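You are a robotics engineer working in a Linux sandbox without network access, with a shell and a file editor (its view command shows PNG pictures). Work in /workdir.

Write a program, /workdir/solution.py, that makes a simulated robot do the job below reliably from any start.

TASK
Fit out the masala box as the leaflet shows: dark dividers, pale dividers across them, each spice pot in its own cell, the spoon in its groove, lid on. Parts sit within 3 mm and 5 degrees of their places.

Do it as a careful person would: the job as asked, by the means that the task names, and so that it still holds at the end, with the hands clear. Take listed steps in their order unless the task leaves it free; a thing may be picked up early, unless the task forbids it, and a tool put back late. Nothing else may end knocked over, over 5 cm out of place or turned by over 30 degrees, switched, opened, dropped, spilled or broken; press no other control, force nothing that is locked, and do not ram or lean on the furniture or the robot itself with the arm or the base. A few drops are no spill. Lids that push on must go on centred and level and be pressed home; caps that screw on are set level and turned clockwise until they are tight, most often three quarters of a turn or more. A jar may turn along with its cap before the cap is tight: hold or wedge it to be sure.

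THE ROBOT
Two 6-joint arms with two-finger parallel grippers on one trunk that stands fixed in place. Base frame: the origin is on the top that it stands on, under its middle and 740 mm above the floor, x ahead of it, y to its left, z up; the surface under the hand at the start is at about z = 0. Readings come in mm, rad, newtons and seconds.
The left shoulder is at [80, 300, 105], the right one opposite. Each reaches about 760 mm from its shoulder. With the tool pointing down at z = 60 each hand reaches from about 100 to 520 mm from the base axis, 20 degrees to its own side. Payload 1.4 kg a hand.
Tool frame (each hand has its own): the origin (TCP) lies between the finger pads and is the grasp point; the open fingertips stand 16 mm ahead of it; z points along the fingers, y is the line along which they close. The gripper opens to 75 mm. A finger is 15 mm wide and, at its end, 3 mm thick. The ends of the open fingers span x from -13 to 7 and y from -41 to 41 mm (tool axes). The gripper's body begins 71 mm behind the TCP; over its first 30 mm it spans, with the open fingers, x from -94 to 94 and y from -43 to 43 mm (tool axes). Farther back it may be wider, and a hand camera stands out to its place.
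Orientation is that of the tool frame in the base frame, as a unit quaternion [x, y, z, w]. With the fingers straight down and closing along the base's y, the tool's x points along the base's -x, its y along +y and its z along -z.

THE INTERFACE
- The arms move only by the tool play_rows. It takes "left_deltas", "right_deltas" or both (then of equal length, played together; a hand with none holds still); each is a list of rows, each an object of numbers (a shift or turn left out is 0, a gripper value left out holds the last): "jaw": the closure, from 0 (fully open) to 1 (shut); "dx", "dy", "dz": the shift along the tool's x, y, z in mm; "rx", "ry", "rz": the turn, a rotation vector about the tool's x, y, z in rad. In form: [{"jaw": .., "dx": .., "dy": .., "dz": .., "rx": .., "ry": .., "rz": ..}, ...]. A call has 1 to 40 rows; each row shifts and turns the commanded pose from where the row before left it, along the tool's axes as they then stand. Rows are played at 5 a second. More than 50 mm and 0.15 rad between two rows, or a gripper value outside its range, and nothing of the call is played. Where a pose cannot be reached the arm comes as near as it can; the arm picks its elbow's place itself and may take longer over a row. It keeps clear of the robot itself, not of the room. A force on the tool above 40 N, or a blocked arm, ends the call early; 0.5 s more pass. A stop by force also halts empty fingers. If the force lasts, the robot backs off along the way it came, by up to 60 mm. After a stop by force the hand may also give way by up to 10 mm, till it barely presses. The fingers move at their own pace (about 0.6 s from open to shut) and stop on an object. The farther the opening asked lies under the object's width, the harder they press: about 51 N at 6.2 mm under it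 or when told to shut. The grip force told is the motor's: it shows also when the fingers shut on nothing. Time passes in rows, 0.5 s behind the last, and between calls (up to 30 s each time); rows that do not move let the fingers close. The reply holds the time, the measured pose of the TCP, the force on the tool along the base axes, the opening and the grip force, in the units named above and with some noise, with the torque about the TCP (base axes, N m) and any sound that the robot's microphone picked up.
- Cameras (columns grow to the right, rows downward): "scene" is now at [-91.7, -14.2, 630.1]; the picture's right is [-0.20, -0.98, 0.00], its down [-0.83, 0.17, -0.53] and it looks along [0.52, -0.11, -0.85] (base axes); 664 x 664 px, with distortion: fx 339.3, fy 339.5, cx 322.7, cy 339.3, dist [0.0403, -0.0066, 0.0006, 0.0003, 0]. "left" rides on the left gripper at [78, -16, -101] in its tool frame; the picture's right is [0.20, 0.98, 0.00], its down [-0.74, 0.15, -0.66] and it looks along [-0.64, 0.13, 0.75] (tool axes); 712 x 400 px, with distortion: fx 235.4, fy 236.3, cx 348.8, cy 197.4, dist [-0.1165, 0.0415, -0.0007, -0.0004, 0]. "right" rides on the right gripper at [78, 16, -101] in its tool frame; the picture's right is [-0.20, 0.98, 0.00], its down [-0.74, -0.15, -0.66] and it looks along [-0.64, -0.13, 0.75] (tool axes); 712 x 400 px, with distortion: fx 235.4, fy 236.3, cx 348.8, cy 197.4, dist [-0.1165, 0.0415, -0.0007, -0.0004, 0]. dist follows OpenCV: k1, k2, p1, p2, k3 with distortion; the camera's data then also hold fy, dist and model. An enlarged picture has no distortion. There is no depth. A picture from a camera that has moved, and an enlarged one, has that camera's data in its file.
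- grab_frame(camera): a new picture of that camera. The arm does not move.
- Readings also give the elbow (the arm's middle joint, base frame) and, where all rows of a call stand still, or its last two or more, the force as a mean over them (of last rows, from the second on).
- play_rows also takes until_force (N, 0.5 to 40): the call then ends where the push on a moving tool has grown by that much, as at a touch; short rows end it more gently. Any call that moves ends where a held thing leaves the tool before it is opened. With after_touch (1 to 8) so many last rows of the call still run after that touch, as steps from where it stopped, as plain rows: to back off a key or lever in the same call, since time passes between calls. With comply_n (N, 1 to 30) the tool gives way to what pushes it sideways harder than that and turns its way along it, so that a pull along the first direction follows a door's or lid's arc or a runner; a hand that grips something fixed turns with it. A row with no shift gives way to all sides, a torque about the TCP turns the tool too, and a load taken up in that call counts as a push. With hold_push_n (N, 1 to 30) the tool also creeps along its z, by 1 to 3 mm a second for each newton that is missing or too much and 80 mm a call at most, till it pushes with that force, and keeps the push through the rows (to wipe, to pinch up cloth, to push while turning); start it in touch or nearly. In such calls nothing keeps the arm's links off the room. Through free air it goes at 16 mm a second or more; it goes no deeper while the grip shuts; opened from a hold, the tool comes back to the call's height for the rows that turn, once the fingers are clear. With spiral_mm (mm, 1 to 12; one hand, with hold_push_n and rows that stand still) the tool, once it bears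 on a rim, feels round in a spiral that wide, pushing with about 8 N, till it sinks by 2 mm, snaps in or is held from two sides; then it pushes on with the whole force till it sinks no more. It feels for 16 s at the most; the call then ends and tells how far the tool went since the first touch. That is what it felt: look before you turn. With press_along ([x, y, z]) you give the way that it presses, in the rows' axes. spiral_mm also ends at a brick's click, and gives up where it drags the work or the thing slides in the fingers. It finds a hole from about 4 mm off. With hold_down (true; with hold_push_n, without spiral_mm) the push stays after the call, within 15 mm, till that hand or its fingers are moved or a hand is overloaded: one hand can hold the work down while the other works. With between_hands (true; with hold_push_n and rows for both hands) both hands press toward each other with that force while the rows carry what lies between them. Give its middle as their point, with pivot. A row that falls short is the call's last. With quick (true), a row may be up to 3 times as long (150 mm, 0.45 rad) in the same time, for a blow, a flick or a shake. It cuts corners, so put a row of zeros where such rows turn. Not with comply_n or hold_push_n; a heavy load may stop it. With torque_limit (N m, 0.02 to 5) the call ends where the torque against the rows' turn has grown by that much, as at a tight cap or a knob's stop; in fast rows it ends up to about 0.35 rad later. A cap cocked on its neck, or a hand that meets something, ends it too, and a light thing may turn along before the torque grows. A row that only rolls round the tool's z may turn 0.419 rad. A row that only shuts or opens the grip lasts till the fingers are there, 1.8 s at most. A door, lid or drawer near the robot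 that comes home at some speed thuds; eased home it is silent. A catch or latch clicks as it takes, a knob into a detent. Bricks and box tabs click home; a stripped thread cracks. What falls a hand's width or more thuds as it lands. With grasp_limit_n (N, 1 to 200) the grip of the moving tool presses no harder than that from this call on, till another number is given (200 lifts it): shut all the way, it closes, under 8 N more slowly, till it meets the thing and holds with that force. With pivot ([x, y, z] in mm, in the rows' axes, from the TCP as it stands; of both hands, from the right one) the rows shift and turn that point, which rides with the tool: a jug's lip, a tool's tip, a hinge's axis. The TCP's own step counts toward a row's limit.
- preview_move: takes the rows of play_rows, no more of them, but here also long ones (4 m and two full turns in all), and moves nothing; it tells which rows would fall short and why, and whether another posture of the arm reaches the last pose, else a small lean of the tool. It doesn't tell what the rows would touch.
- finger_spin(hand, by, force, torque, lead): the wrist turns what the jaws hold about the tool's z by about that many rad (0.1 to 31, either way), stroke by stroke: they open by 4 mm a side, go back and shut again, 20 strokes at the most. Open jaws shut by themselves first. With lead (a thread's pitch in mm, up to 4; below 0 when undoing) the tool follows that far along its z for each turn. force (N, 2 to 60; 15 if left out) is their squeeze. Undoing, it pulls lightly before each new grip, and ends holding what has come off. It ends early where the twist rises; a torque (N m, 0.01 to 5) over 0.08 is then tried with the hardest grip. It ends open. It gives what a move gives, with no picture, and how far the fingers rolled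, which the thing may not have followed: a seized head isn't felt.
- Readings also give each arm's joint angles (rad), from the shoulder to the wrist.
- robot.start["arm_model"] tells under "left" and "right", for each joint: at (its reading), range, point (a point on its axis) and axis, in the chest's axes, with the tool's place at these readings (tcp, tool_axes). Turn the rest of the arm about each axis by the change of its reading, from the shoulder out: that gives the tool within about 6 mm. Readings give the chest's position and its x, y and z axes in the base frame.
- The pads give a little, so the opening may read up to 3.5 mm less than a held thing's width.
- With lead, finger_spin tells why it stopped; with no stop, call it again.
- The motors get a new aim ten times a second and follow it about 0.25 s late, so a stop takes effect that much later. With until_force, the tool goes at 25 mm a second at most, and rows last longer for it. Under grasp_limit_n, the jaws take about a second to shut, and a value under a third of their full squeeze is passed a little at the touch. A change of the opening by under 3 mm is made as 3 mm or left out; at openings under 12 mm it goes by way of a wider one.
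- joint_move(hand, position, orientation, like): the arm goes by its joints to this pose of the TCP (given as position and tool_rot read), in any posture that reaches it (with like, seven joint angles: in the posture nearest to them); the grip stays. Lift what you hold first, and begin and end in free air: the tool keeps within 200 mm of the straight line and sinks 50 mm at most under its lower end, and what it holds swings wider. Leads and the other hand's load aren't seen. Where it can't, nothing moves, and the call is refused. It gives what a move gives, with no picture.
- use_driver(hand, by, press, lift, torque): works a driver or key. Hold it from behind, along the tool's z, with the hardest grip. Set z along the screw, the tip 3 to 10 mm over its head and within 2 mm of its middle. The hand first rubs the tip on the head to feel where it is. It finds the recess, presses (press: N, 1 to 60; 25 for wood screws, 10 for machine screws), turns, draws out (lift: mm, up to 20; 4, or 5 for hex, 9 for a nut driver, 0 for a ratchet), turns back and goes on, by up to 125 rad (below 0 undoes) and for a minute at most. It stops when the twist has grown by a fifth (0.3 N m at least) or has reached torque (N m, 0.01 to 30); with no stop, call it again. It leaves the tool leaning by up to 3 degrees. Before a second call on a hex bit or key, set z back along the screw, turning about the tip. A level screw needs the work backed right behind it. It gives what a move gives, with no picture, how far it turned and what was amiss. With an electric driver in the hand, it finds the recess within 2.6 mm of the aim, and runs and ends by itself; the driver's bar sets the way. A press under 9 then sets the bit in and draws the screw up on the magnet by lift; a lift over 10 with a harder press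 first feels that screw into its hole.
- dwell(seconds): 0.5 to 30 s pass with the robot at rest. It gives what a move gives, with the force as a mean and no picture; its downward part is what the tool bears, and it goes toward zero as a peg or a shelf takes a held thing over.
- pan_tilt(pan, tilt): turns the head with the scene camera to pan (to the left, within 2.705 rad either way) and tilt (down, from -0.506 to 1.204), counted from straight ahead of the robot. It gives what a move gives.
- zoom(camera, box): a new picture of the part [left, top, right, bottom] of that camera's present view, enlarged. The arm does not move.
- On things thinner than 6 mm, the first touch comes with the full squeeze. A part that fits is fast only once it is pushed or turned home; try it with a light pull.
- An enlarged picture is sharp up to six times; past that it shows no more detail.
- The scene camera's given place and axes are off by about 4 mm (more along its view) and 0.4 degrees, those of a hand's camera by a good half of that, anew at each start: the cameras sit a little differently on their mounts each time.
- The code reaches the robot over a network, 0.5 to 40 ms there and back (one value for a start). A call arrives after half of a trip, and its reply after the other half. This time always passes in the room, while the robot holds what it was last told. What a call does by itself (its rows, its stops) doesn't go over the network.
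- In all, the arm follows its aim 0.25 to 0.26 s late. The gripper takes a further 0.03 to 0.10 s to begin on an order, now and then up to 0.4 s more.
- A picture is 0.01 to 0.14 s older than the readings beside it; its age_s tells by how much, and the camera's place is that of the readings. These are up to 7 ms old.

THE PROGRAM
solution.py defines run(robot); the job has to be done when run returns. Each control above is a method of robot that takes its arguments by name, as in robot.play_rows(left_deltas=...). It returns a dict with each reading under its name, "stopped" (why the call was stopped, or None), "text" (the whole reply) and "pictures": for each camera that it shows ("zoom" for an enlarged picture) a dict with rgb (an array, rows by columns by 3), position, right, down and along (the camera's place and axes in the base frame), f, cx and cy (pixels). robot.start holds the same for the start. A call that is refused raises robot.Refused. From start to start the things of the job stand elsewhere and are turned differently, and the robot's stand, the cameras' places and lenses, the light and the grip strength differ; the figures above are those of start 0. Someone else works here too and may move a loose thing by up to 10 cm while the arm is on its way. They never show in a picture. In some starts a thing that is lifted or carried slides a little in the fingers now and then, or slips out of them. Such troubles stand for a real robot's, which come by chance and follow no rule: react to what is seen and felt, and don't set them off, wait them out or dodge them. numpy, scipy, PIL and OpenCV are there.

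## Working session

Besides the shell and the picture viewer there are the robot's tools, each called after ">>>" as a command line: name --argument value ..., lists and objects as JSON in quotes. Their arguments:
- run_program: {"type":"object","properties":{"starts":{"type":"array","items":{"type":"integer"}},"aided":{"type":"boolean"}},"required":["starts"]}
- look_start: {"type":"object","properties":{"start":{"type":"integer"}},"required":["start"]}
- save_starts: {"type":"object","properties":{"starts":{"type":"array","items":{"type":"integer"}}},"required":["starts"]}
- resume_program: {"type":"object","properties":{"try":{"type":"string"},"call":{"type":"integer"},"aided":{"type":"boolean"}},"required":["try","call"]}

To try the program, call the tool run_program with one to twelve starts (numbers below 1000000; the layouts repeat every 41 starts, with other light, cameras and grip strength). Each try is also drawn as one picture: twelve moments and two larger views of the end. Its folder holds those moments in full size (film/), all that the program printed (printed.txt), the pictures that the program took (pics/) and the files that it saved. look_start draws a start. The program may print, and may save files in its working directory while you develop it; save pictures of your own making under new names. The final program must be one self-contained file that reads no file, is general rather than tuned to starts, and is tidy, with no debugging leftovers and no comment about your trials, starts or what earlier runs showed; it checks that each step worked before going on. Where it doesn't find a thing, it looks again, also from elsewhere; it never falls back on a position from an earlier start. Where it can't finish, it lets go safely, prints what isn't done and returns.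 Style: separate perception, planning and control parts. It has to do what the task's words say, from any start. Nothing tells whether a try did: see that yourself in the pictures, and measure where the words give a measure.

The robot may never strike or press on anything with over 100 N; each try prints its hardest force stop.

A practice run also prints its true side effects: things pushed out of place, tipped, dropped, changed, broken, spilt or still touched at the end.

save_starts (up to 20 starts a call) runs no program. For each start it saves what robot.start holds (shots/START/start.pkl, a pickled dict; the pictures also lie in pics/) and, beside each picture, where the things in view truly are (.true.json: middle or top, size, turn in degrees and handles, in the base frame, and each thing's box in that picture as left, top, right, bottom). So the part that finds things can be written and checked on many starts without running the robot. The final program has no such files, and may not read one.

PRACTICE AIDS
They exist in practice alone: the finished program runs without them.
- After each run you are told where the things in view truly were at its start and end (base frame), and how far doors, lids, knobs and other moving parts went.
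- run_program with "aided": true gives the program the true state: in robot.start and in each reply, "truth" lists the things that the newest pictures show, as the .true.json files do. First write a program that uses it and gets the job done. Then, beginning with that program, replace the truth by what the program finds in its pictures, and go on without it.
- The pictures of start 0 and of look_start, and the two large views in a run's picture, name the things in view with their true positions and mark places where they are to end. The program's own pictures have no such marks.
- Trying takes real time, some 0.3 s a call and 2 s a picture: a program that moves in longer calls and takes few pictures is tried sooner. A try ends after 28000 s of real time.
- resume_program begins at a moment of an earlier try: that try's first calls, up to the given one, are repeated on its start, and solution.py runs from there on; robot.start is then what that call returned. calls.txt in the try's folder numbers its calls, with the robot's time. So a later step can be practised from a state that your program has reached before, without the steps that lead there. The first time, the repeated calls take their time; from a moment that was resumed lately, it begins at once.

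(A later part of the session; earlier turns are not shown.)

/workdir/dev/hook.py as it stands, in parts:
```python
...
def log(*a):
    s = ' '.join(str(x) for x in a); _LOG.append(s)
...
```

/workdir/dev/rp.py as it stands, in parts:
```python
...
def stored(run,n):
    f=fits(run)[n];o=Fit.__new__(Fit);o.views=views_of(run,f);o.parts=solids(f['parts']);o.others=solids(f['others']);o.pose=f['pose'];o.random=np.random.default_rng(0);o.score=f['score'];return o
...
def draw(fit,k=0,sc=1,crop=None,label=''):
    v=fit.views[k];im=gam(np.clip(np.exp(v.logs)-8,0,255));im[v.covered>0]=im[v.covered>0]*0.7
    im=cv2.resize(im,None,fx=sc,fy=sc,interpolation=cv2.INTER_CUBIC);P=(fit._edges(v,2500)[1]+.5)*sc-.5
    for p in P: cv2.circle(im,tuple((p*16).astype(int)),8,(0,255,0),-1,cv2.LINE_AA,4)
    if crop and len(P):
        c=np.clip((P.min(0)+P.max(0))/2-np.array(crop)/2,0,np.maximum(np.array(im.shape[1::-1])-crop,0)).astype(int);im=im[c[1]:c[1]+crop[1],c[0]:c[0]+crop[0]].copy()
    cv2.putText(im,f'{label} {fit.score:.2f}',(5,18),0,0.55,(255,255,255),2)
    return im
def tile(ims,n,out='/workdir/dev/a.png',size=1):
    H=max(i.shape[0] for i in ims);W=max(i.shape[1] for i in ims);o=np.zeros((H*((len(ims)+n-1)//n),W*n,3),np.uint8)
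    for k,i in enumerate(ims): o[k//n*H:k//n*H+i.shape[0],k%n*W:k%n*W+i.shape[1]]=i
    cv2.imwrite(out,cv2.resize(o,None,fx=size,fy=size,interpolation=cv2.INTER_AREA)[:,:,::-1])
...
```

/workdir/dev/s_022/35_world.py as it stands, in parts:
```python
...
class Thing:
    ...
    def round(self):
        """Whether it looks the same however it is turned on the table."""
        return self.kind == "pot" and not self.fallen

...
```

```bash
cd /workdir/dev; cat chk.py; cat a7.py | head -40; grep "inspect\|review\|take .*pot\|   centre" ../runs/027_start86/log.txt | grep -v "dark\|pale" | cut -c1-80 | head -70
```

```text
# final errors from the END truth lines (aided) or from a pasted 'truly, at the end' text
import sys,re,glob,numpy as np
ROWS=(("yellow","red","green"),("black","white","brown"),("orange","pink","beige"))
def check(T):
    if 'wooden masala box' not in T: return 'no box'
    b=T['wooden masala box'][0];a=np.radians(b[3]);R=np.array([[np.cos(a),np.sin(a)],[-np.sin(a),np.cos(a)]]);E={}
    for n,L in T.items():
        for i,t in enumerate(L):
            p=R@(np.array(t[:2])-b[:2]);yaw=t[3]-b[3]
            if n=='dark divider': E[f'dark{i}']=(p[0],abs(p[1]-16)-29,t[2]-19,(yaw+90)%180-90)
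            elif n=='pale divider': E[f'pale{i}']=(abs(p[0])-29,p[1]-16,t[2]-19,yaw%180-90)
            elif n.endswith('pot'):
                c=n.split()[0];r=[k for k in range(3) if c in ROWS[k]][0];E[c]=(p[0]-(ROWS[r].index(c)-1)*58,p[1]-16-(1-r)*58,t[2]-27,0)
            elif 'spice spoon' in n: E['spoon']=(p[0],p[1]+90.5,t[2]-24,(yaw+180)%360-180)
            elif 'lid' in n: E['lid']=(p[0],p[1],t[2]-52,(yaw+90)%180-90)
    d={k:np.linalg.norm(v[:3]) for k,v in E.items()};w=sorted(d,key=d.get)[::-1][:3]
    return f"n={len(E)} pots rms {np.sqrt(np.mean([d[c]**2 for r in ROWS for c in r if c in d])):.1f} worst "+' '.join(f'{k} {d[k]:.1f}' for k in w)+f" | spoon {d.get('spoon',99):.1f} yaw {max(abs(v[3]) for v in E.values()):.0f} z {max(abs(v[2]) for v in E.values()):.0f}"
if __name__=='__main__':
  for pat in sys.argv[1:]:
    for d in sorted(glob.glob(f'/workdir/runs/{pat}*')):
        T={}
        for l in open(d+'/log.txt'):
            m=re.match(r'END (.*) \[(.*)\] (\S+) (\S+)',l)
            if m: T.setdefault(m[1],[]).append([*map(float,m[2].split(',')),float(m[3])])
        print(d.split('/')[-1],check(T))
from rp import *
from multiprocessing import Pool
np.set_printoptions(precision=2)
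KEY={'POT':('pot',21),'DARK':('dark divider',13),'PALE':('pale divider',13),'SPOON':('spice spoon',3.5),'LID':('lid',28)}
def one(run,redo='--refit' in sys.argv):
    F=fits(run);o=[];fl=list(F.values());state={};st=None
    for l in open(run+'/log.txt'):
        if l.startswith('>> ') and not l.startswith('>> park'): st=l.split()[1]
        elif l.startswith('   fit'): state[int(l.split()[0][3:])]=st
    for i,f in enumerate(fl[1:-2],1):
        s=state[f['n']]
        if f['name'] in KEY and f['starts']<=120 and s in('insert','inspect','review') and f['truth'] and f['score']>0.4:
            if s=='insert': b=next((g for g in fl[i+1:i+4] if g['name'].startswith('BOX')),None)
            else: b=next((g for g in fl[:i][::-1] if g['name'].startswith('BOX')),None)
            if b is None: continue
            tb=[t for t in b['truth'] if t['name']=='wooden masala box'];nm,h=KEY[f['name']]
            if not tb: continue
            Bp=refit(run,b['n'],guess=b['pose']).pose if redo and s!='review' else b['pose']
            P=b['views'][0][1]@inv(f['views'][0][1])@f['pose'];Rb=rz(yaw_of(Bp));rel=apply(inv(Bp)@P,(0,0,h))
            tp=[Rb.T@(np.array(t['centre'])-tb[0]['centre']+(0,0,17)) for t in f['truth'] if nm in t['name']]
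            if not tp: continue
            true=min(tp,key=lambda t:np.linalg.norm(t-rel));e=rel-true
            if np.linalg.norm(e)>5 or rel[2]-h>45: continue
            w=apply(P,(0,0,h))-b['views'][0][1][:3,3]
            o.append((f['name'],s,e,np.arctan2(w[1],w[0])-yaw_of(Bp),np.hypot(*w[:2])/-w[2],run,f['n']))
    return o
if __name__=='__main__':
    with Pool(2) as P: R=sum(P.map(one,sorted(sum((glob.glob(f'/workdir/runs/{a}*') for a in sys.argv[1:] if a[0]!='-'),[]))),[])
    pickle.dump(R,open('a7.pkl','wb'))
    for nm in KEY:
        for s in('insert','inspect','review'):
            r=[x for x in R if x[:2]==(nm,s)]
            if len(r)<5: continue
            E=np.array([x[2] for x in r]);Hh=np.array([rz(x[3]).T@x[2] for x in r]);k=np.array([x[4] for x in r])
            print(f'{nm:5} {s:7} n={len(r):3} box',E.mean(0),E.std(0),'cam',Hh.mean(0)[:2],Hh.std(0)[:2],'cot %.2f'%k.mean(),end='')
            if nm=='POT' and s!='review':
                X=np.vstack([np.c_[np.eye(2),rz(x[3])[:2,0],rz(x[3])[:2,0]*x[4]] for x in r]);Y=E[:,:2].ravel()
                for cols in([0,1,2,3],[0,1,3],[3]):
                    c=np.linalg.lstsq(X[:,cols],Y,rcond=None)[0];print('\n     ',cols,c,'%.2f'%(Y-X[:,cols]@c).std(),end='')
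            print()
#29 t=0.0 preview_move ok
#32 t=0.0 preview_move ok
#39 t=0.0 preview_move ok
#40 t=0.0 preview_move ok
#43 t=0.0 preview_move ok
#44 t=0.0 preview_move ok
#47 t=0.0 preview_move ok
#48 t=0.0 preview_move ok
#51 t=0.0 preview_move ok
#52 t=0.0 preview_move ok
#53 t=0.0 preview_move ok
#65 t=0.0 preview_move ok
#81 t=0.0 preview_move ok
#82 t=0.0 preview_move ok
#83 t=0.0 preview_move ok
#92 t=0.0 preview_move ok
>> review 
#108 t=0.0 preview_move ok
#111 t=0.0 preview_move ok
#112 t=0.0 preview_move ok
#113 t=0.0 preview_move ok
#122 t=0.0 preview_move ok
#141 t=0.0 preview_move ok
#142 t=0.0 preview_move ok
#143 t=0.0 preview_move ok
#152 t=0.0 preview_move ok
>> review 
#168 t=0.0 preview_move ok
#171 t=0.0 preview_move ok
#172 t=0.0 preview_move ok
>> take yellow pot [right tilt 8 cost 1.9]
#173 t=0.0 preview_move ok
#181 t=0.0 preview_move ok
   centre [-0.5  1.6  0.4  0.1 -0.   0.2]
   centre [-0.4  1.9  0.4  0.2 -0.1  0.3]
   centre [-0.4  1.8  0.5  0.4 -0.1  0.3]
>> inspect right yellow pot
   inspect yellow pot [ 0.1  1.4  0.  -0.1 -0.   0. ]
#207 t=0.0 preview_move ok
#208 t=0.0 preview_move ok
>> take red pot [right tilt 16 cost 1.7]
#209 t=0.0 preview_move ok
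#220 t=0.0 preview_move ok
   centre [ 0.6  0.4 -0.1  0.1 -0.1 -0.1]
>> inspect right red pot
   inspect red pot [ 0.4  0.1 -0.3 -0.  -0.1 -0. ]
#237 t=0.0 preview_move ok
#238 t=0.0 preview_move ok
>> take green pot [right tilt 0 cost 0.1]
#239 t=0.0 preview_move ok
#247 t=0.0 preview_move ok
   centre [-0.3  1.1 -0.1  0.1  0.2  0.2]
>> inspect right green pot
   inspect green pot [-0.2  1.  -0.3 -0.   0.2 -0. ]
#264 t=0.0 preview_move ok
#265 t=0.0 preview_move ok
>> take black pot [right tilt 0 cost 0.8]
#266 t=0.0 preview_move ok
#274 t=0.0 preview_move ok
   centre [ 0.4 -0.5 -0.4  0.  -0.1  0. ]
>> inspect right black pot
   inspect black pot [-0.1 -1.8 -0.6 -0.2  0.2 -0. ]
#291 t=0.0 preview_move ok
#293 t=0.0 preview_move ok
#294 t=0.0 preview_move ok
#297 t=0.0 preview_move ok
#298 t=0.0 preview_move ok
#301 t=0.0 preview_move ok
#302 t=0.0 preview_move ok
#305 t=0.0 preview_move ok
```

```bash
cd /workdir/dev; cat > pchk.py <<'E'
# posterior of the final errors, given truth rounded to 1 mm / 1 degree.  usage: pchk.py RUN.. [-v]
import sys,re,glob,numpy as np
np.set_printoptions(precision=1,suppress=True,linewidth=200)
ROWS=(("yellow","red","green"),("black","white","brown"),("orange","pink","beige"))
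rng=np.random.default_rng(0)
def post(T,N=6000,M=40):
    b=np.array(T['wooden masala box'][0]);B=b[[0,1,3]]+rng.uniform(-.5,.5,(N,3));a=np.radians(B[:,2]);c,s=np.cos(a)[:,None],np.sin(a)[:,None]
    W=np.ones(N);E={}
    for n,L in T.items():
        for i,t in enumerate(L):
            d=np.array(t[:2])+rng.uniform(-.5,.5,(1,M,2))-B[:,None,:2];x,y=c*d[...,0]+s*d[...,1],-s*d[...,0]+c*d[...,1];sd=1.3
            if n=='dark divider': k=f'dark{i}';e=(x,y-16-29*np.sign(y-16));sd=.5
            elif n=='pale divider': k=f'pale{i}';e=(x-29*np.sign(x),y-16);sd=.5
            elif n.endswith('pot'):
                k=n.split()[0];r=[j for j in range(3) if k in ROWS[j]][0];e=(x-(ROWS[r].index(k)-1)*58,y-16-(1-r)*58)
            elif 'spice spoon' in n: k='spoon';e=(x,y+90.5)
            elif 'lid' in n: k='lid';e=(x,y);sd=.8
            else: continue
            e=np.stack(e,-1);w=np.exp(-.5*np.minimum((e**2).sum(-1)/sd**2,40));W*=w.mean(1);E[k]=(e,w/w.sum(1,keepdims=True))
            if 'divider' in n or 'lid' in n: W*=np.exp(-.5*(np.maximum(0,abs((t[3]-B[:,2]+45)%90-45)-.5)/.25)**2)+1e-9
    W/=W.sum();ok=np.ones(N);out={}
    for k,(e,w) in E.items():
        p=((np.linalg.norm(e,axis=-1)>3)*w).sum(1);ok*=1-p;out[k]=((e*w[...,None]).sum(1).T@W,p@W)
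    return out,1-ok@W
def load(d):
    T={}
    for l in open(d+'/log.txt'):
        m=re.match(r'END (.*) \[(.*)\] (\S+) (\S+)',l)
        if m: T.setdefault(m[1],[]).append([*map(float,m[2].split(',')),float(m[3])])
    return T
if __name__=='__main__':
  A=[]
  for pat in [a for a in sys.argv[1:] if a[0]!='-']:
    for d in sorted(glob.glob(f'/workdir/runs/{pat}*')):
        T=load(d)
        if 'wooden masala box' not in T: continue
        o,p=post(T);w=sorted(o,key=lambda k:-np.linalg.norm(o[k][0]));P=np.array([o[k][0] for r in ROWS for k in r if k in o]);P=P[np.linalg.norm(P,axis=1)<6];A+=list(P)
        print(d.split('/')[-1],f'n={len(o)} P(>3)={p:.2f} pots mean',P.mean(0),' '.join(f'{k}{o[k][0]}' for k in w[:15 if '-v' in sys.argv else 3]))
  A=np.array(A);print('pots',len(A),A.mean(0).round(2).tolist(),A.std(0).round(2).tolist())
E
python3 pchk.py 022 027
```

```text
022_start12 n=15 P(>3)=1.00 pots mean [-0.1  0.5] white[-507.5   -2.5] yellow[ 135.8 -354.4] beige[-370.8    4.3]
022_start21 n=15 P(>3)=0.00 pots mean [0.1 0.4] orange[0.9 1.3] black[ 0.1 -1.4] green[-0.8  1. ]
022_start28 n=15 P(>3)=0.00 pots mean [0.1 0.4] orange[-0.3  1.8] beige[-0.3  1.6] white[ 1.5 -0.6]
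022_start29 n=15 P(>3)=0.00 pots mean [-0.1  0.5] red[-0.4  1.6] green[-1.4  0.8] yellow[-1.3  0.7]
022_start3 n=15 P(>3)=0.00 pots mean [0.3 0.2] orange[1.5 0.7] pink[1.2 0.8] spoon[-0.2  1.4]
022_start30 n=15 P(>3)=0.00 pots mean [-0.1  0.4] spoon[-0.9 -1.2] red[-1.3  0.6] yellow[ 1.  -0.8]
022_start31 n=15 P(>3)=0.00 pots mean [0.3 0.2] brown[0.3 1.2] beige[1.  0.3] spoon[0.  1.1]
022_start32 n=15 P(>3)=0.00 pots mean [-0.5  0.3] red[-1.7  0.9] yellow[-1.7  0.1] beige[-1.1  0.7]
022_start33 n=15 P(>3)=1.00 pots mean [-0.6  0.4] lid[164.2  45.4] pink[-1.9  1.3] red[-1.6 -0.4]
022_start34 n=15 P(>3)=0.01 pots mean [-0.6 -0.2] yellow[-1.1  1.9] brown[-2.1 -0.2] pink[-0.1 -1. ]
022_start35 n=15 P(>3)=0.01 pots mean [-0.1  1.1] green[-1.   2.1] black[-1.3  0.9] white[0.5 1.5]
022_start8 n=15 P(>3)=0.21 pots mean [-0.3  0.3] pink[-0.3  2.7] red[-1.8 -0.1] beige[-0.2  1.6]
027_start118 n=15 P(>3)=0.00 pots mean [-0.2  0.1] black[-1.   1.1] spoon[-1.1 -0.4] yellow[-0.9 -0.7]
027_start119 n=15 P(>3)=0.00 pots mean [-0.8  1. ] orange[-1.2  1.4] brown[-0.2  1.8] yellow[-1.5  0.6]
027_start120 n=15 P(>3)=0.00 pots mean [-0.3 -0.1] spoon[-1.7 -0.1] orange[-1.4  0.1] yellow[-1.  -0.8]
027_start121 n=15 P(>3)=0.00 pots mean [-0.   0.2] orange[0.2 1.5] black[ 0.3 -1.3] red[ 1.1 -0.1]
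027_start55 n=15 P(>3)=0.00 pots mean [-0.1 -0. ] lid[-0.9  0.4] pink[-0.4 -0.8] red[0.4 0.6]
027_start83 n=15 P(>3)=0.00 pots mean [-0.2  0.1] green[-1.2  0.8] brown[-0.  -1.2] white[-1.1 -0.3]
027_start84 n=15 P(>3)=0.84 pots mean [-0.1  0.7] green[-2.2  2. ] beige[ 2.2 -2. ] brown[-2.5  1.5]
027_start85 n=15 P(>3)=0.00 pots mean [-0.4  0.3] orange[0.4 1.5] white[-1.1  1. ] black[-0.7  0.9]
027_start86 n=15 P(>3)=0.58 pots mean [0.3 0.8] black[-0.7  2.9] orange[0.1 2.4] brown[1.5 1.8]
027_start87 n=15 P(>3)=0.00 pots mean [-0.3  0.1] green[-0.9  1. ] brown[-1.2 -0.3] black[0.4 1. ]
027_start88 n=15 P(>3)=0.00 pots mean [-0.3  0.3] red[1.2 1.7] green[-0.8 -1.6] pink[-1.5  0.8]
027_start89 n=15 P(>3)=0.02 pots mean [-0.4  0.7] green[-1.9  1. ] red[-0.1  1.8] orange[-0.6  1.4]
pots 210 [-0.19, 0.36] [0.77, 0.82]
```

```bash
cd /workdir/dev; grep "^   inspect\|^   review\|^>> take .*pot\|^   centre" ../runs/027_start86/log.txt | grep -v "dark\|pale" | sed 's/ pot//; s/^ *//; s/^>> take/\n/' | cut -c1-42 | awk '{printf "%s ", $0} /^$/{print ""}' | sed 's/  */ /g'; echo; python3 pchk.py 027_start86 -v; python3 a7.py 027
```

```text
 
 yellow [right tilt 8 cost 1.9] centre [-0.5 1.6 0.4 0.1 -0. 0.2] centre [-0.4 1.9 0.4 0.2 -0.1 0.3] centre [-0.4 1.8 0.5 0.4 -0.1 0.3] inspect yellow [ 0.1 1.4 0. -0.1 -0. 
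 red [right tilt 16 cost 1.7] centre [ 0.6 0.4 -0.1 0.1 -0.1 -0.1] inspect red [ 0.4 0.1 -0.3 -0. -0.1 -0. 
 green [right tilt 0 cost 0.1] centre [-0.3 1.1 -0.1 0.1 0.2 0.2] inspect green [-0.2 1. -0.3 -0. 0.2 -0 
 black [right tilt 0 cost 0.8] centre [ 0.4 -0.5 -0.4 0. -0.1 0. ] inspect black [-0.1 -1.8 -0.6 -0.2 0.2 -0 
 white [left tilt 0 cost 10.0] 
 white [right tilt 16 cost 5.0] centre [-0.5 0.2 -0.5 0.3 0. 0.3] inspect white [-0.8 -0.6 -0.5 -0.1 -0. -0 
 brown [right tilt 0 cost 10.7] centre [-0.2 0.8 -0.4 -0.1 0.1 0.3] inspect brown [-0.1 1.2 -0.5 0.1 0.1 -0 
 orange [right tilt 0 cost 0.9] 
 orange [right tilt 0 cost 2.2] centre [-0.5 0. 0.5 -0.2 -0.1 0.1] inspect orange [-1.1 0.2 -0.7 0. 0.2 
 pink [right tilt 30 cost 8.1] centre [-1.9 0.3 -0.3 -0. 0.1 0.1] centre [-2. 0.3 -0.3 -0. 0.1 0.1] centre [-1.2 0.5 -0.4 -0.1 0.4 0.1] inspect pink [ 0.4 -0.2 -0.4 -0.1 0.1 -0. 
 beige [left tilt 42 cost 10.4] centre [-0.2 -0.8 1.2 -0.3 -0.5 -0.2] inspect beige [ 0.7 -0.5 -0.9 0. 0.1 -0 review orange [-1.8 -0.5 0. 0. -0.1 -0 centre [ 0.2 0.5 0.2 0.1 -0.1 -0.2] inspect spoon [ 0.1 0.5 0. 0. 0. -0 review spoon [-0.2 0.3 -0. -0.1 -0.1 -0. inspect lid [ 0.4 -0.5 0.1 -0. 0.1 0.2 review lid [-0.3 -0. 0. -0. -0. 0.1] 
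027_start86 n=15 P(>3)=0.60 pots mean [0.3 0.8] black[-0.7  3. ] orange[0.  2.4] brown[1.7 1.7] green[1.2 0.1] beige[1.  0.7] yellow[-0.7 -0.8] dark1[-0.4  0.9] spoon[0.7 0.7] red[0.1 0.8] lid[-0.3  0.7] white[-0.5 -0.3] dark0[-0.5  0.2] pink[ 0.4 -0. ] pale0[ 0.2 -0.1] pale1[-0.  0.]
pots 9 [0.27, 0.83] [0.8, 1.21]
POT   insert  n=511 box [ 0.11  0.56 -0.18] [0.67 0.82 0.36] cam [0.82 0.03] [0.63 0.6 ] cot 1.19
      [0, 1, 2, 3] [-0.02  0.2   0.56  0.14] 0.60
      [0, 1, 3] [0.01 0.21 0.53] 0.62
      [3] [0.61] 0.63
POT   inspect n=110 box [ 0.08  0.42 -0.34] [0.66 0.75 0.17] cam [ 0.61 -0.02] [0.67 0.61] cot 0.77
      [0, 1, 2, 3] [-0.01  0.16  0.42  0.15] 0.63
      [0, 1, 3] [0.01 0.15 0.65] 0.63
      [3] [0.74] 0.64
POT   review  n=119 box [ 0.11  0.56 -0.38] [0.53 0.77 0.19] cam [ 0.67 -0.2 ] [0.64 0.55] cot 0.85
DARK  insert  n=158 box [ 0.42  0.2  -0.22] [0.79 0.48 0.66] cam [0.45 0.11] [0.8  0.47] cot 1.74
DARK  inspect n= 24 box [-0.01  0.01  0.03] [0.38 0.42 0.17] cam [-0.06  0.1 ] [0.4  0.38] cot 1.12
DARK  review  n= 24 box [ 0.17 -0.11  0.18] [0.36 0.41 0.14] cam [-0.11 -0.18] [0.37 0.39] cot 0.84
PALE  insert  n=158 box [-0.07  0.04 -0.29] [0.48 0.52 0.4 ] cam [0.02 0.03] [0.51 0.49] cot 1.72
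PALE  inspect n= 24 box [-0.03 -0.07  0.17] [0.54 0.59 0.06] cam [-0.05 -0.07] [0.56 0.57] cot 1.09
PALE  review  n= 24 box [-0.1   0.12  0.18] [0.73 0.67 0.16] cam [0.01 0.15] [0.64 0.76] cot 0.84
SPOON insert  n= 57 box [ 0.52 -0.14  0.27] [1.12 0.56 0.82] cam [ 0.32 -0.28] [1.17 0.56] cot 0.86
SPOON inspect n= 14 box [ 0.34 -0.06 -0.54] [0.93 0.49 0.15] cam [ 0.56 -0.13] [0.79 0.52] cot 0.60
SPOON review  n= 14 box [ 0.1   0.13 -0.5 ] [0.77 0.56 0.09] cam [ 0.36 -0.16] [0.39 0.79] cot 0.71
LID   insert  n= 66 box [0.13 0.69 0.65] [0.63 0.85 0.29] cam [ 0.48 -0.32] [0.91 0.68] cot 1.11
LID   inspect n= 14 box [0.07 0.89 0.23] [0.57 0.95 0.26] cam [ 0.68 -0.37] [0.9  0.78] cot 0.72
```

```bash
cd /workdir/dev; L=../runs/027_start86/log.txt; n=$(grep -n "^   review orange" $L | cut -d: -f1); sed -n "$((n-18)),$((n+6))p" $L | cut -c1-150; python3 - <<'E'
import pickle,numpy as np
R=pickle.load(open('/workdir/runs/027_start86/rec.pkl','rb'));last=None
for n,name,k,r in R:
    T={t['name']:t for t in r.get('truth') or []}
    if 'black mustard pot' in T and 'wooden masala box' in T and n>274:
        c=(T['black mustard pot']['centre'],T['wooden masala box']['centre'],T['wooden masala box']['yaw'])
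        if c!=last: print(n,name,c)
        last=c
E
grep -n "^>> set_down" $L | cut -c1-80; for d in ../runs/027_*; do echo -n "$(grep -c '^   review .*pot' $d/log.txt) "; done
```

```text
#538 t=567.0 play_rows l n=30 jaw=[]  p=[315.9 296.9 507.1] F=[ 0.7 -0.7  1.4] op=58.5 g=0.1
#539 t=568.3 pan_tilt 
#540 t=0.0 zoom ['scene', [220, 255, 345, 380]]
   fit528 BOX+13 sc=0.64 n=595 moved=[-1.2  2.8  0.6  0.2  0.  -0.1] at=[ 398.3 -229.9    0.6 -161.1    0.2]
   fit529 POT sc=0.00 n=0 moved=[0. 0. 0. 0. 0. 0.] at=[ 477.1 -278.8    5.4    3.9    0.2]
   fit530 POT sc=0.00 n=0 moved=[0. 0. 0. 0. 0. 0.] at=[ 477.1 -278.8    5.4    3.9    0.2]
   fit531 POT sc=0.00 n=0 moved=[0. 0. 0. 0. 0. 0.] at=[ 422.4 -299.4    5.1  -71.1    0.2]
   fit532 POT sc=0.00 n=0 moved=[0. 0. 0. 0. 0. 0.] at=[ 422.4 -299.4    5.1  -71.1    0.2]
   fit533 POT sc=0.00 n=0 moved=[0. 0. 0. 0. 0. 0.] at=[ 366.4 -317.3    5.1   48.9    0.3]
   fit534 POT sc=0.00 n=0 moved=[0. 0. 0. 0. 0. 0.] at=[ 366.4 -317.3    5.1   48.9    0.3]
   fit535 POT sc=0.00 n=0 moved=[0. 0. 0. 0. 0. 0.] at=[ 459.4 -226.6    4.6   48.9    0.3]
   fit536 POT sc=0.00 n=0 moved=[0. 0. 0. 0. 0. 0.] at=[ 459.4 -226.6    4.6   48.9    0.3]
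   fit537 POT sc=0.00 n=0 moved=[0. 0. 0. 0. 0. 0.] at=[ 403.2 -243.2    4.8 -116.1    0.1]
   fit538 POT sc=0.00 n=0 moved=[0. 0. 0. 0. 0. 0.] at=[ 403.2 -243.2    4.8 -116.1    0.1]
   fit539 POT sc=0.00 n=0 moved=[0. 0. 0. 0. 0. 0.] at=[ 347.5 -263.7    4.8  123.9    0.3]
   fit540 POT sc=0.00 n=0 moved=[0. 0. 0. 0. 0. 0.] at=[ 347.5 -263.7    4.8  123.9    0.3]
   fit541 POT sc=0.84 n=128 moved=[-1.8 -0.5  0.   0.  -0.1 -0. ] at=[ 441.1 -172.7    4.5  123.9    0.2]
   fit542 POT sc=0.85 n=126 moved=[-1.1 -0.5  0.2 -0.2 -0.7 -0. ] at=[ 440.8 -172.2    4.7  123.9    0.5]
   review orange pot [-1.8 -0.5  0.   0.  -0.1 -0. ]
   fit543 POT sc=0.71 n=29 moved=[-0.  -0.4 -0.   0.   0.  -0. ] at=[ 383.8 -189.5    4.8 -101.1    0.1]
   fit544 POT sc=0.74 n=28 moved=[-0.  -0.2 -0.7 -0.4  0.2  0. ] at=[ 384.  -189.6    4.1 -101.1    0.6]
   fit545 POT sc=0.00 n=0 moved=[0. 0. 0. 0. 0. 0.] at=[ 330.3 -208.8    4.3  -11.1    0.1]
   fit546 POT sc=0.00 n=0 moved=[0. 0. 0. 0. 0. 0.] at=[ 330.3 -208.8    4.3  -11.1    0.1]
== checkpoint call 540 spoon
>> bring spoon 
275 play_rows ([460.0, -220.0, 88.0], [402.0, -225.0, 17.0], -161.0)
278 play_rows ([463.0, -222.0, 63.0], [402.0, -225.0, 17.0], -161.0)
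281 play_rows ([463.0, -224.0, 48.0], [402.0, -225.0, 17.0], -161.0)
284 play_rows ([464.0, -223.0, 27.0], [402.0, -225.0, 17.0], -161.0)
565 play_rows ([464.0, -224.0, 27.0], [402.0, -225.0, 17.0], -161.0)
129:>> set_down dark divider [right tilt 23 cost 0.7]
189:>> set_down dark divider [right tilt 23 cost 0.5]
259:>> set_down pale divider [right tilt 23 cost 1.4]
324:>> set_down pale divider [right tilt 23 cost 1.4]
390:>> set_down yellow pot [right tilt 8 cost 1.9]
474:>> set_down red pot [right tilt 16 cost 1.7]
533:>> set_down green pot [right tilt 0 cost 0.1]
592:>> set_down black pot [right tilt 0 cost 0.8]
707:>> set_down white pot [right tilt 16 cost 5.0]
781:>> set_down brown pot [right tilt 0 cost 10.7]
1097:>> set_down orange pot [right tilt 0 cost 2.2]
1162:>> set_down pink pot [right tilt 30 cost 8.1]
1252:>> set_down beige pot [left tilt 42 cost 10.4]
1358:>> set_down spoon [right tilt 0 cost 2.9]
1434:>> set_down lid [right tilt 16 cost 2.9]
9 18 18 9 9 9 9 9 1 9 9 9 
```

```bash
cd /workdir/dev; L=../runs/027_start86/log.txt; sed -n 592,632p $L | grep -v "grab_frame\|zoom" | cut -c1-170
```

```text
>> set_down black pot [right tilt 0 cost 0.8]
#274 t=0.0 preview_move ok
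#275 t=266.1 play_rows r n=20 jaw=[]  p=[ 458.5 -221.8  109.9] F=[-3.1 -0.6 -1.9] op=48.9 g=59.4
   HELD black pot moved [ 2.2 -2.8 -4.3] tilt 0 z 88.0
>> insert black pot [right tilt 0 cost 0.8]
   fit188 POT sc=0.82 n=202 moved=[ 0.3 -0.2  0.5  0.5  0.2  0. ] at=[ 454.8 -224.6   66.    49.     0.8] err(rel box)=[ 1.4 -1.1 -1.6] tilt 0
   fit189 POT sc=0.82 n=202 moved=[ 0.3 -0.2  0.5  0.5  0.2  0. ] at=[ 454.8 -224.6   66.    49.     0.8] err(rel box)=[ 1.4 -1.1 -1.5] tilt 0
   fit190 BOX+7 sc=0.58 n=1500 moved=[-1.3  1.7  0.3  0.  -0.1 -0.2] at=[ 397.4 -229.8    0.3 -160.9    0.1]
   fit191 BOX+7 sc=0.58 n=1500 moved=[-1.2  1.8  0.   0.2 -0.5 -0.1] at=[ 397.3 -229.9    0.  -160.9    0.5]
   line [-0.7  3.8 59.8  0.6  0.2 -0. ] beside 3.9
#278 t=268.5 play_rows r n=5 jaw=[]  p=[ 461.7 -223.1   85.3] F=[ 0.3  1.5 -1.2] op=48.9 g=58.9
   fit192 POT sc=0.83 n=202 moved=[ 0.4 -0.2  0.6  0.5  0.1  0. ] at=[ 458.2 -225.8   41.4   49.3    0.5] err(rel box)=[ 0.9  0.2 -1.2] tilt 0
   fit193 POT sc=0.83 n=202 moved=[ 0.4 -0.2  0.6  0.5  0.1  0. ] at=[ 458.2 -225.8   41.4   49.3    0.5] err(rel box)=[ 0.9  0.2 -1.1] tilt 0
   fit194 BOX+7 sc=0.56 n=1500 moved=[-1.3  0.8  0.4  0.1 -0.1 -0. ] at=[ 397.8 -229.4    0.4 -160.9    0.1]
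   line [ 0.   0.4 34.9  0.6 -0.   0.2] beside 0.4
#281 t=270.8 play_rows r n=6 jaw=[]  p=[ 461.5 -224.1   70.8] F=[0.6 0.7 0.4] op=48.9 g=59.0
   fit195 POT sc=0.81 n=198 moved=[ 0.4 -0.2  0.5  0.5  0.1  0. ] at=[ 458.2 -227.1   26.8   49.3    0.1] err(rel box)=[ 0.5  1.  -0.7] tilt 0
   fit196 POT sc=0.80 n=198 moved=[ 0.4 -0.2  0.5  0.5  0.1  0. ] at=[ 458.2 -227.1   26.9   49.3    0.2] err(rel box)=[ 0.5  1.  -0.6] tilt 0
   fit197 BOX+7 sc=0.55 n=1500 moved=[-0.6  0.4  0.3  0.2 -0.2  0. ] at=[ 397.5 -229.2    0.3 -160.9    0.3]
   fit198 BOX+7 sc=0.58 n=1500 moved=[-0.5  0.5 -0.1  0.5 -0.6  0.1] at=[ 397.4 -229.4   -0.1 -160.8    0.7]
   sink to 21: over 20.8 limit 26 off [-0.9 -0.8 20.8  0.1 -0.2  0.1] F [0.6 0.7 0.4]
#284 t=274.0 play_rows r n=9 jaw=[]  p=[ 461.9 -222.3   50. ] F=[ 0.3 -0.1  1.3] op=48.9 g=57.7
   fit199 POT sc=0.78 n=182 moved=[ 0.4 -0.1  0.4  0.6  0.2  0. ] at=[ 458.8 -225.2    6.    49.     0.1] err(rel box)=[-0.5  1.7 -0.5] tilt 0
   fit200 POT sc=0.78 n=182 moved=[ 0.4 -0.1  0.5  0.6  0.2  0. ] at=[ 458.8 -225.3    6.    49.     0.1] err(rel box)=[-0.5  1.7 -0.5] tilt 0
   fit201 BOX+7 sc=0.53 n=1456 moved=[-0.4 -0.5  0.5  0.1 -0.1 -0.2] at=[ 397.6 -228.3    0.5 -161.     0.2]
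   fit202 BOX+7 sc=0.55 n=1484 moved=[-0.2 -0.6 -0.1  0.4 -0.6  0.1] at=[ 397.3 -228.3   -0.1 -160.7    0.7]
   sink to -3: over -0.4 limit 4.0 off [ 0.4 -0.5 -0.4  0.  -0.1  0. ] F [ 0.3 -0.1  1.3]
   centre [ 0.4 -0.5 -0.4  0.  -0.1  0. ]
#287 t=275.8 play_rows r n=1 jaw=[0.23]  p=[ 462.7 -222.9   50.1] F=[2.1 0.6 1. ] op=58.0 g=0.1
#288 t=277.6 play_rows r n=6 jaw=[]  p=[ 463.5 -224.1   91.4] F=[7.2 2.5 0.3] op=58.0 g=0.1
>> inspect right black pot
   fit203 BOX+8 sc=0.53 n=1500 moved=[ 0.1  1.   0.6  0.1 -0.1  0.2] at=[ 397.6 -229.5    0.6 -160.8    0.1]
```

```bash
cd /workdir/dev; cat s/40_fitting.py
```

```text
# ======================================================================================
# Perception: pictures, and fitting the parts' edges to them
# ======================================================================================

def camera_pose(picture):
    axes = np.array([picture["right"], picture["down"], picture["along"]]).T
    return pose(Rotation.from_matrix(axes).as_matrix(), picture["position"])


class Lens:
    def __init__(self, picture):
        self.size = np.array(picture["rgb"].shape[1::-1])
        self.f = np.array([picture["f"], picture.get("fy", picture["f"])])
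        # A whole picture lies half a pixel off against the enlarged ones, which have no distortion.
        self.centre = np.array([picture["cx"], picture["cy"]]) - 0.5 * ("dist" in picture)
        self.dist = np.array(picture.get("dist", np.zeros(5)), float)

    def pixels(self, points):
        """Pixels of points in the camera's axes; those behind or beside it land far outside."""
        x, y = np.moveaxis(points[..., :2] / np.maximum(points[..., 2:], 1e-3), -1, 0)
        k1, k2, p1, p2, k3 = self.dist
        r = np.minimum(x * x + y * y, 5.0)
        gain = 1 + r * (k1 + r * (k2 + r * k3))
        bent = np.stack([x * gain + 2 * p1 * x * y + p2 * (r + 2 * x * x),
                         y * gain + 2 * p2 * x * y + p1 * (r + 2 * y * y)], -1)
        return np.where(points[..., 2:] > 5, np.clip(bent * self.f + self.centre, -9999, 9999), -9999.0)

    def rays(self, pixels):
        K = np.array([[self.f[0], 0, self.centre[0]], [0, self.f[1], self.centre[1]], [0, 0, 1]])
        plane = cv2.undistortPoints(np.array(pixels, float)[:, None], K, self.dist)[:, 0]
        return np.c_[plane, np.ones(len(plane))]

    def shows(self, pixels, border=4):
        return ((pixels > border) & (pixels < self.size - 1 - border)).all(-1)


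def chroma(logs):
    """Red and blue against green, which the light's strength does not change."""
    return logs[..., [0, 2]] - logs[..., 1:2]


def sample(image, pixels):
    pixels = pixels.astype(np.float32)
    values = cv2.remap(image, pixels[..., 0], pixels[..., 1], cv2.INTER_LINEAR, borderMode=cv2.BORDER_REPLICATE)
    return values.reshape(*pixels.shape[:2], -1)


class View:
    """A picture, the camera that it comes from, that camera's pose, and a mask of where the robot is in the way."""

    def __init__(self, picture, source, table_chroma=None):
        self.lens, self.source, self.camera = Lens(picture), source, source.pose
        self.light = cv2.GaussianBlur(picture["rgb"].astype(np.float32) + 8, (0, 0), 0.6)
        self.logs = np.log(self.light)
        self.covered = np.zeros(self.logs.shape[:2], np.uint8)
        if table_chroma is not None:
            self.mark_table(table_chroma)

    def mark_table(self, table_chroma):
        """Rates each pixel from 0, the table's colour, to 1, that of something else."""
        unlike = np.linalg.norm(chroma(cv2.GaussianBlur(self.logs, (0, 0), 0.7)) - table_chroma, axis=-1)
        self.foreign = np.clip((unlike - 0.14) / 0.22, 0, 1).astype(np.float32)

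    def project(self, points):
        return self.lens.pixels(apply(inv(self.camera), points))

    def on_level(self, pixels, z=0.0):
        """The points at height z that these pixels show."""
        rays = self.lens.rays(pixels) @ self.camera[:3, :3].T
        return self.camera[:3, 3] + rays * ((z - self.camera[2, 3]) / np.minimum(rays[:, 2:], -1e-3))

    def slid(self, point, z):
        """The point at height z that shows at the same pixel as this one."""
        eye = self.camera[:3, 3]
        return eye + (point - eye) * (eye[2] - z) / (eye[2] - point[2])

    def cover(self, points, margin=3.0):
        """Masks the convex hull of these points."""
        local = apply(inv(self.camera), points)
        pixels = self.lens.pixels(local[local[:, 2] > 5])
        if len(pixels) >= 3:
            hull = cv2.convexHull(np.round(pixels).astype(np.int32))
            cv2.fillConvexPoly(self.covered, hull, 1)
            cv2.polylines(self.covered, [hull], True, 1, max(1, int(2 * margin)))

    def open_at(self, pixels):
        inside = self.lens.shows(pixels)
        column, row = np.moveaxis(np.where(inside[..., None], pixels, 0).astype(int), -1, 0)
        return inside & (self.covered[row, column] == 0)


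def hidden_by(solids, eye, points, skin=0.08):
    """Whether any of the solids, each a shape and its pose, hides each point from the eye."""
    hidden = np.zeros(len(points), bool)
    for shape, T in solids:
        back = inv(T)
        hidden |= shape.hides(apply(back, eye), apply(back, points), skin)
    return hidden


def edge_peaks(image, pixels, normals, reach, stride, polarity=None, count=4):
    """The strongest steps of an image along each normal: their offsets in pixels and their sizes.

    Without a polarity any step counts, and its size is taken in proportion to the brightness.
    """
    offsets = np.arange(-reach - 2, reach + 3) * stride
    line = pixels[:, None] + offsets[:, None] * normals[:, None]
    along = (normals[:, ::-1] * (-stride, stride))[:, None]
    profile = sum(sample(image, line + k * along) for k in range(-2, 3)) / 5
    step = profile[:, 2:] - profile[:, :-2]
    size = np.linalg.norm(step, axis=2) if polarity is None else step[..., 0] * polarity[:, None]
    before, here, after = size[:, :-2], size[:, 1:-1], size[:, 2:]
    peak = (here > before) & (here >= after) & (here > 0)
    between_pixels = np.where(peak, 0.5 * (before - after) / np.minimum(before - 2 * here + after, -1e-9), 0)
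    if polarity is None:
        here = np.linalg.norm(np.log(profile[:, 3:-1] / profile[:, 1:-3]), axis=2)
    best = np.argsort(-here * peak, axis=1)[:, :count]
    return (np.take_along_axis(offsets[2:-2] + stride * between_pixels, best, 1),
            np.take_along_axis(here * peak, best, 1))


def alone(shape):
    return [(shape, np.eye(4))]


class Fit:
    """Finds the pose of a rigid group of parts from their edges in one or more views.

    parts are shapes with their poses in the group's frame, others are solids that stand around.
    guess and cov tell what is known beforehand. The result is in pose; score tells from 0 to 1
    how well the edges were met, count how many points of them were in view, and noise is the
    covariance that the pictures alone leave.
    """

    def __init__(self, views, parts, guess, cov, others=(), starts=120):
        self.views, self.parts, self.others = views, parts, list(others)
        self.guess, self.cov, self.pose = guess, cov, guess
        self.score, self.count, self.noise = 0.0, 0, cov
        self.random = np.random.default_rng(0)
        # Silhouettes against the table lead from a rough guess; all the edges finish.
        search = cov
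        for _ in range(2 if self._swing(cov) > 7 else 0):
            if self._step(True, search, starts):
                search = search / 6
        while self._swing(search) > 5 and self._step(False, search, starts):
            search = search / 4
        for narrower, tries in ((1, starts), (16, starts // 6), (100, 1)):
            if not self._step(False, search / narrower, tries):
                self.score = 0.0

    def _swing(self, cov):
        """By how many pixels the edges move, typically, within this covariance."""
        slopes = [self._edges(view, 150)[3] for view in self.views]
        return max((np.sqrt(np.mean((J @ cov * J).sum(1))) for J in slopes if len(J)), default=0.0)

    def _solids(self):
        return [(shape, self.pose @ T) for shape, T in self.parts] + self.others

    def _edges(self, view, most):
        """The edge points in view: pixels, normals, and how each moves along its normal with the pose."""
        eye, points, tangents = view.camera[:3, 3], [], []
        for shape, T in self.parts:
            p, t = shape.outline(apply(inv(self.pose @ T), eye))
            points.append(apply(T, p))
            tangents.append(t @ T[:3, :3].T)
        points, tangents = np.vstack(points), np.vstack(tangents)
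        to_camera = inv(view.camera) @ self.pose
        keep = np.flatnonzero(view.open_at(view.lens.pixels(apply(to_camera, points))))
        keep = self.random.permutation(keep)[:3 * most]
        keep = keep[~hidden_by(self._solids(), eye, apply(self.pose, points[keep]))][:most]
        points, tangents = points[keep], tangents[keep]
        pixels = view.lens.pixels(apply(to_camera, points))
        moves = np.stack([view.lens.pixels(apply(to_camera, points + 0.01 * axis)) - pixels
                          for axis in np.eye(3)], 1) / 0.01
        along = np.einsum("ni,nij->nj", tangents, moves)
        normals = along[:, ::-1] * (1, -1) / (np.linalg.norm(along, axis=1)[:, None] + 1e-9)
        slopes = np.einsum("nij,nj->ni", moves, normals)
        return points, pixels, normals, np.c_[slopes, np.cross(points, slopes)]

    def _matches(self, view, by_silhouette, search, most):
        """For each edge point in view: its slopes, and the offsets and worth of the steps it may lie on."""
        _, pixels, normals, J = self._edges(view, 3 * most if by_silhouette else most)
        if len(J) < 4:
            return None
        reach = 3 * np.sqrt(np.percentile((J @ search * J).sum(1), 90)) + 3
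        if not by_silhouette:
            stride = max(1.0, reach / 20)
            image = view.light if stride < 1.3 else cv2.GaussianBlur(view.light, (0, 0), 0.5 * stride)
            offsets, sizes = edge_peaks(image, pixels, normals, int(reach / stride), stride, count=5)
            return J, offsets, sizes ** 2 / (sizes ** 2 + 0.06 ** 2)
        gap = max(2.0, view.lens.f[0] / 300)
        behind, ahead = (hidden_by(self._solids(), view.camera[:3, 3], view.on_level(pixels + s * gap * normals, 0.2), 0)
                         for s in (-1, 1))
        rim = behind != ahead
        if rim.sum() < 25:
            return None
        stride = max(1.0, reach / 30)
        image = cv2.GaussianBlur(view.foreign, (0, 0), 0.6 * stride)
        offsets, sizes = edge_peaks(image, pixels[rim], normals[rim], int(reach / stride), stride,
                                    np.where(ahead[rim], 1, -1), 5)
        return J[rim], offsets, sizes ** 2 / (sizes ** 2 + 0.2 ** 2)

    def _step(self, by_silhouette, search, tries):
        """Slides the edges onto the pictures' steps from many starts and keeps the best outcome."""
        found = [self._matches(view, by_silhouette, search, 350 if tries > 1 else 1500) for view in self.views]
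        found = [match for match in found if match]
        if not found:
            return False
        J, offsets, worth = (np.vstack(part) for part in zip(*found))
        prior, so_far = np.linalg.inv(self.cov), change(self.guess, self.pose)
        moves = self.random.normal(size=(tries, 6)) @ np.linalg.cholesky(search).T * 1.2
        moves[0] = 0
        swing = np.sqrt(np.mean((J @ search * J).sum(1)))
        finest = max(2.0 if by_silhouette else 1.0, swing / 6)
        products = (J[:, :, None] * J[:, None]).reshape(len(J), 36)
        for width in np.geomspace(max(swing / 1.5, finest), finest, 7):
            misses = offsets - (moves @ J.T)[..., None]
            weights = worth / (1 + (misses / width) ** 2) ** 2
            nearest = weights.argmax(2)[..., None]
            weights, misses = (np.take_along_axis(part, nearest, 2)[..., 0] for part in (weights, misses))
            trust = min(1.0, 300 / len(J)) / width ** 2
            information = trust * (weights @ products).reshape(-1, 6, 6)
            pull = trust * (weights * misses) @ J - (so_far + moves) @ prior
            moves += np.linalg.solve(information + prior, pull[..., None])[..., 0]
        total = so_far + moves
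        best = np.argmax(weights.mean(1) - 0.002 * (total @ prior * total).sum(1))
        self.pose = self.pose @ twist(moves[best])
        self.score, self.count = weights[best].mean(), len(J)
        self.noise = np.linalg.inv(information[best] + 1e-4 * prior)
        return True
```

```bash
cd /workdir/dev; cat > w6.py <<'E'
from rp import *
f=stored('027_start86',528);a=draw(f,0,1,label='review')
R=pickle.load(open('/workdir/runs/027_start86/rec.pkl','rb'));print([(n,np.round(r['right_joint angles'],2).tolist(),r['right_position']) for n,nm,k,r in R if n in(1,539)])
p=cv2.imread('/workdir/runs/027_start86/film/09_'+[x for x in os.listdir('/workdir/runs/027_start86/film') if x.startswith('09')][0][3:])[:,:,::-1]
tile([cv2.resize(a,(500,500)),cv2.resize(p,(int(500*p.shape[1]/p.shape[0]),500))[:,:500].copy()],2)
E
python3 w6.py
```

```text
Traceback (most recent call last):
  File "/workdir/dev/w6.py", line 3, in <module>
    R=pickle.load(open('/workdir/runs/027_start86/rec.pkl','rb'));print([(n,np.round(r['right_joint angles'],2).tolist(),r['right_position']) for n,nm,k,r in R if n in(1,539)])
                                                                                     ~^^^^^^^^^^^^^^^^^^^^^^
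KeyError: 'right_joint angles'
```

View /workdir/dev/a.png

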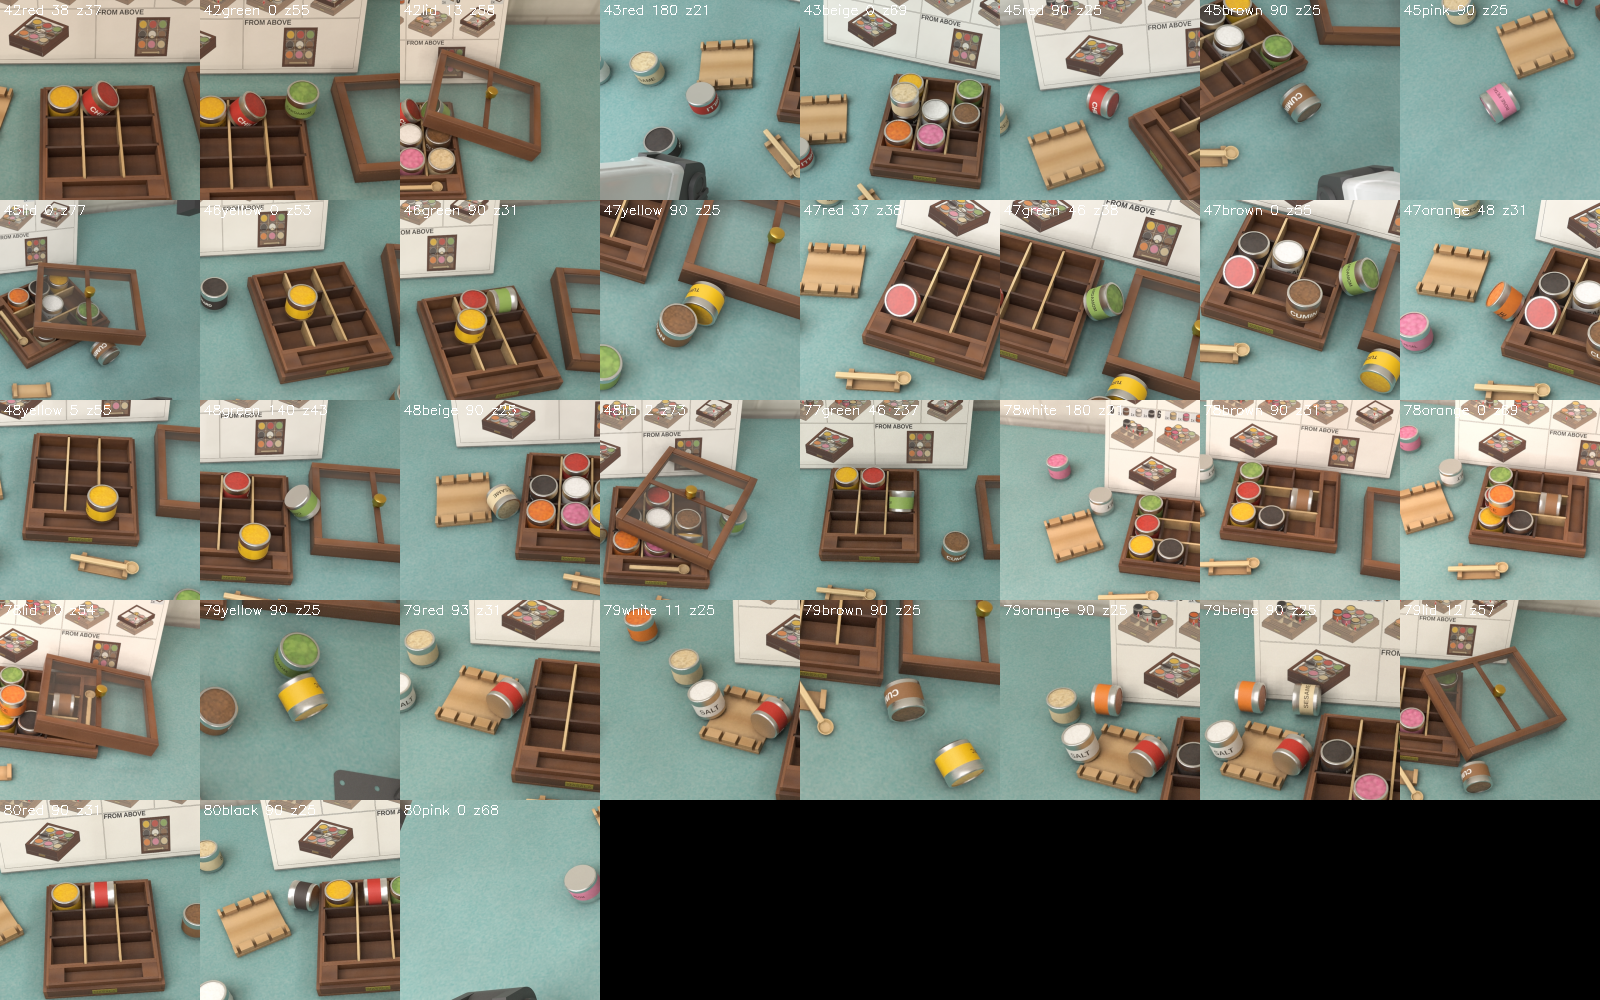

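```bash
cd /workdir/dev; sed -i 's/if n in(1,539)/if n in(539,)/' w6.py; python3 w6.py
```

```text
[(539, [-0.01, -0.51, 0.0, 1.28, 0.81, 1.56, 0.0], [317.2, -299.9, 508.9])]
```

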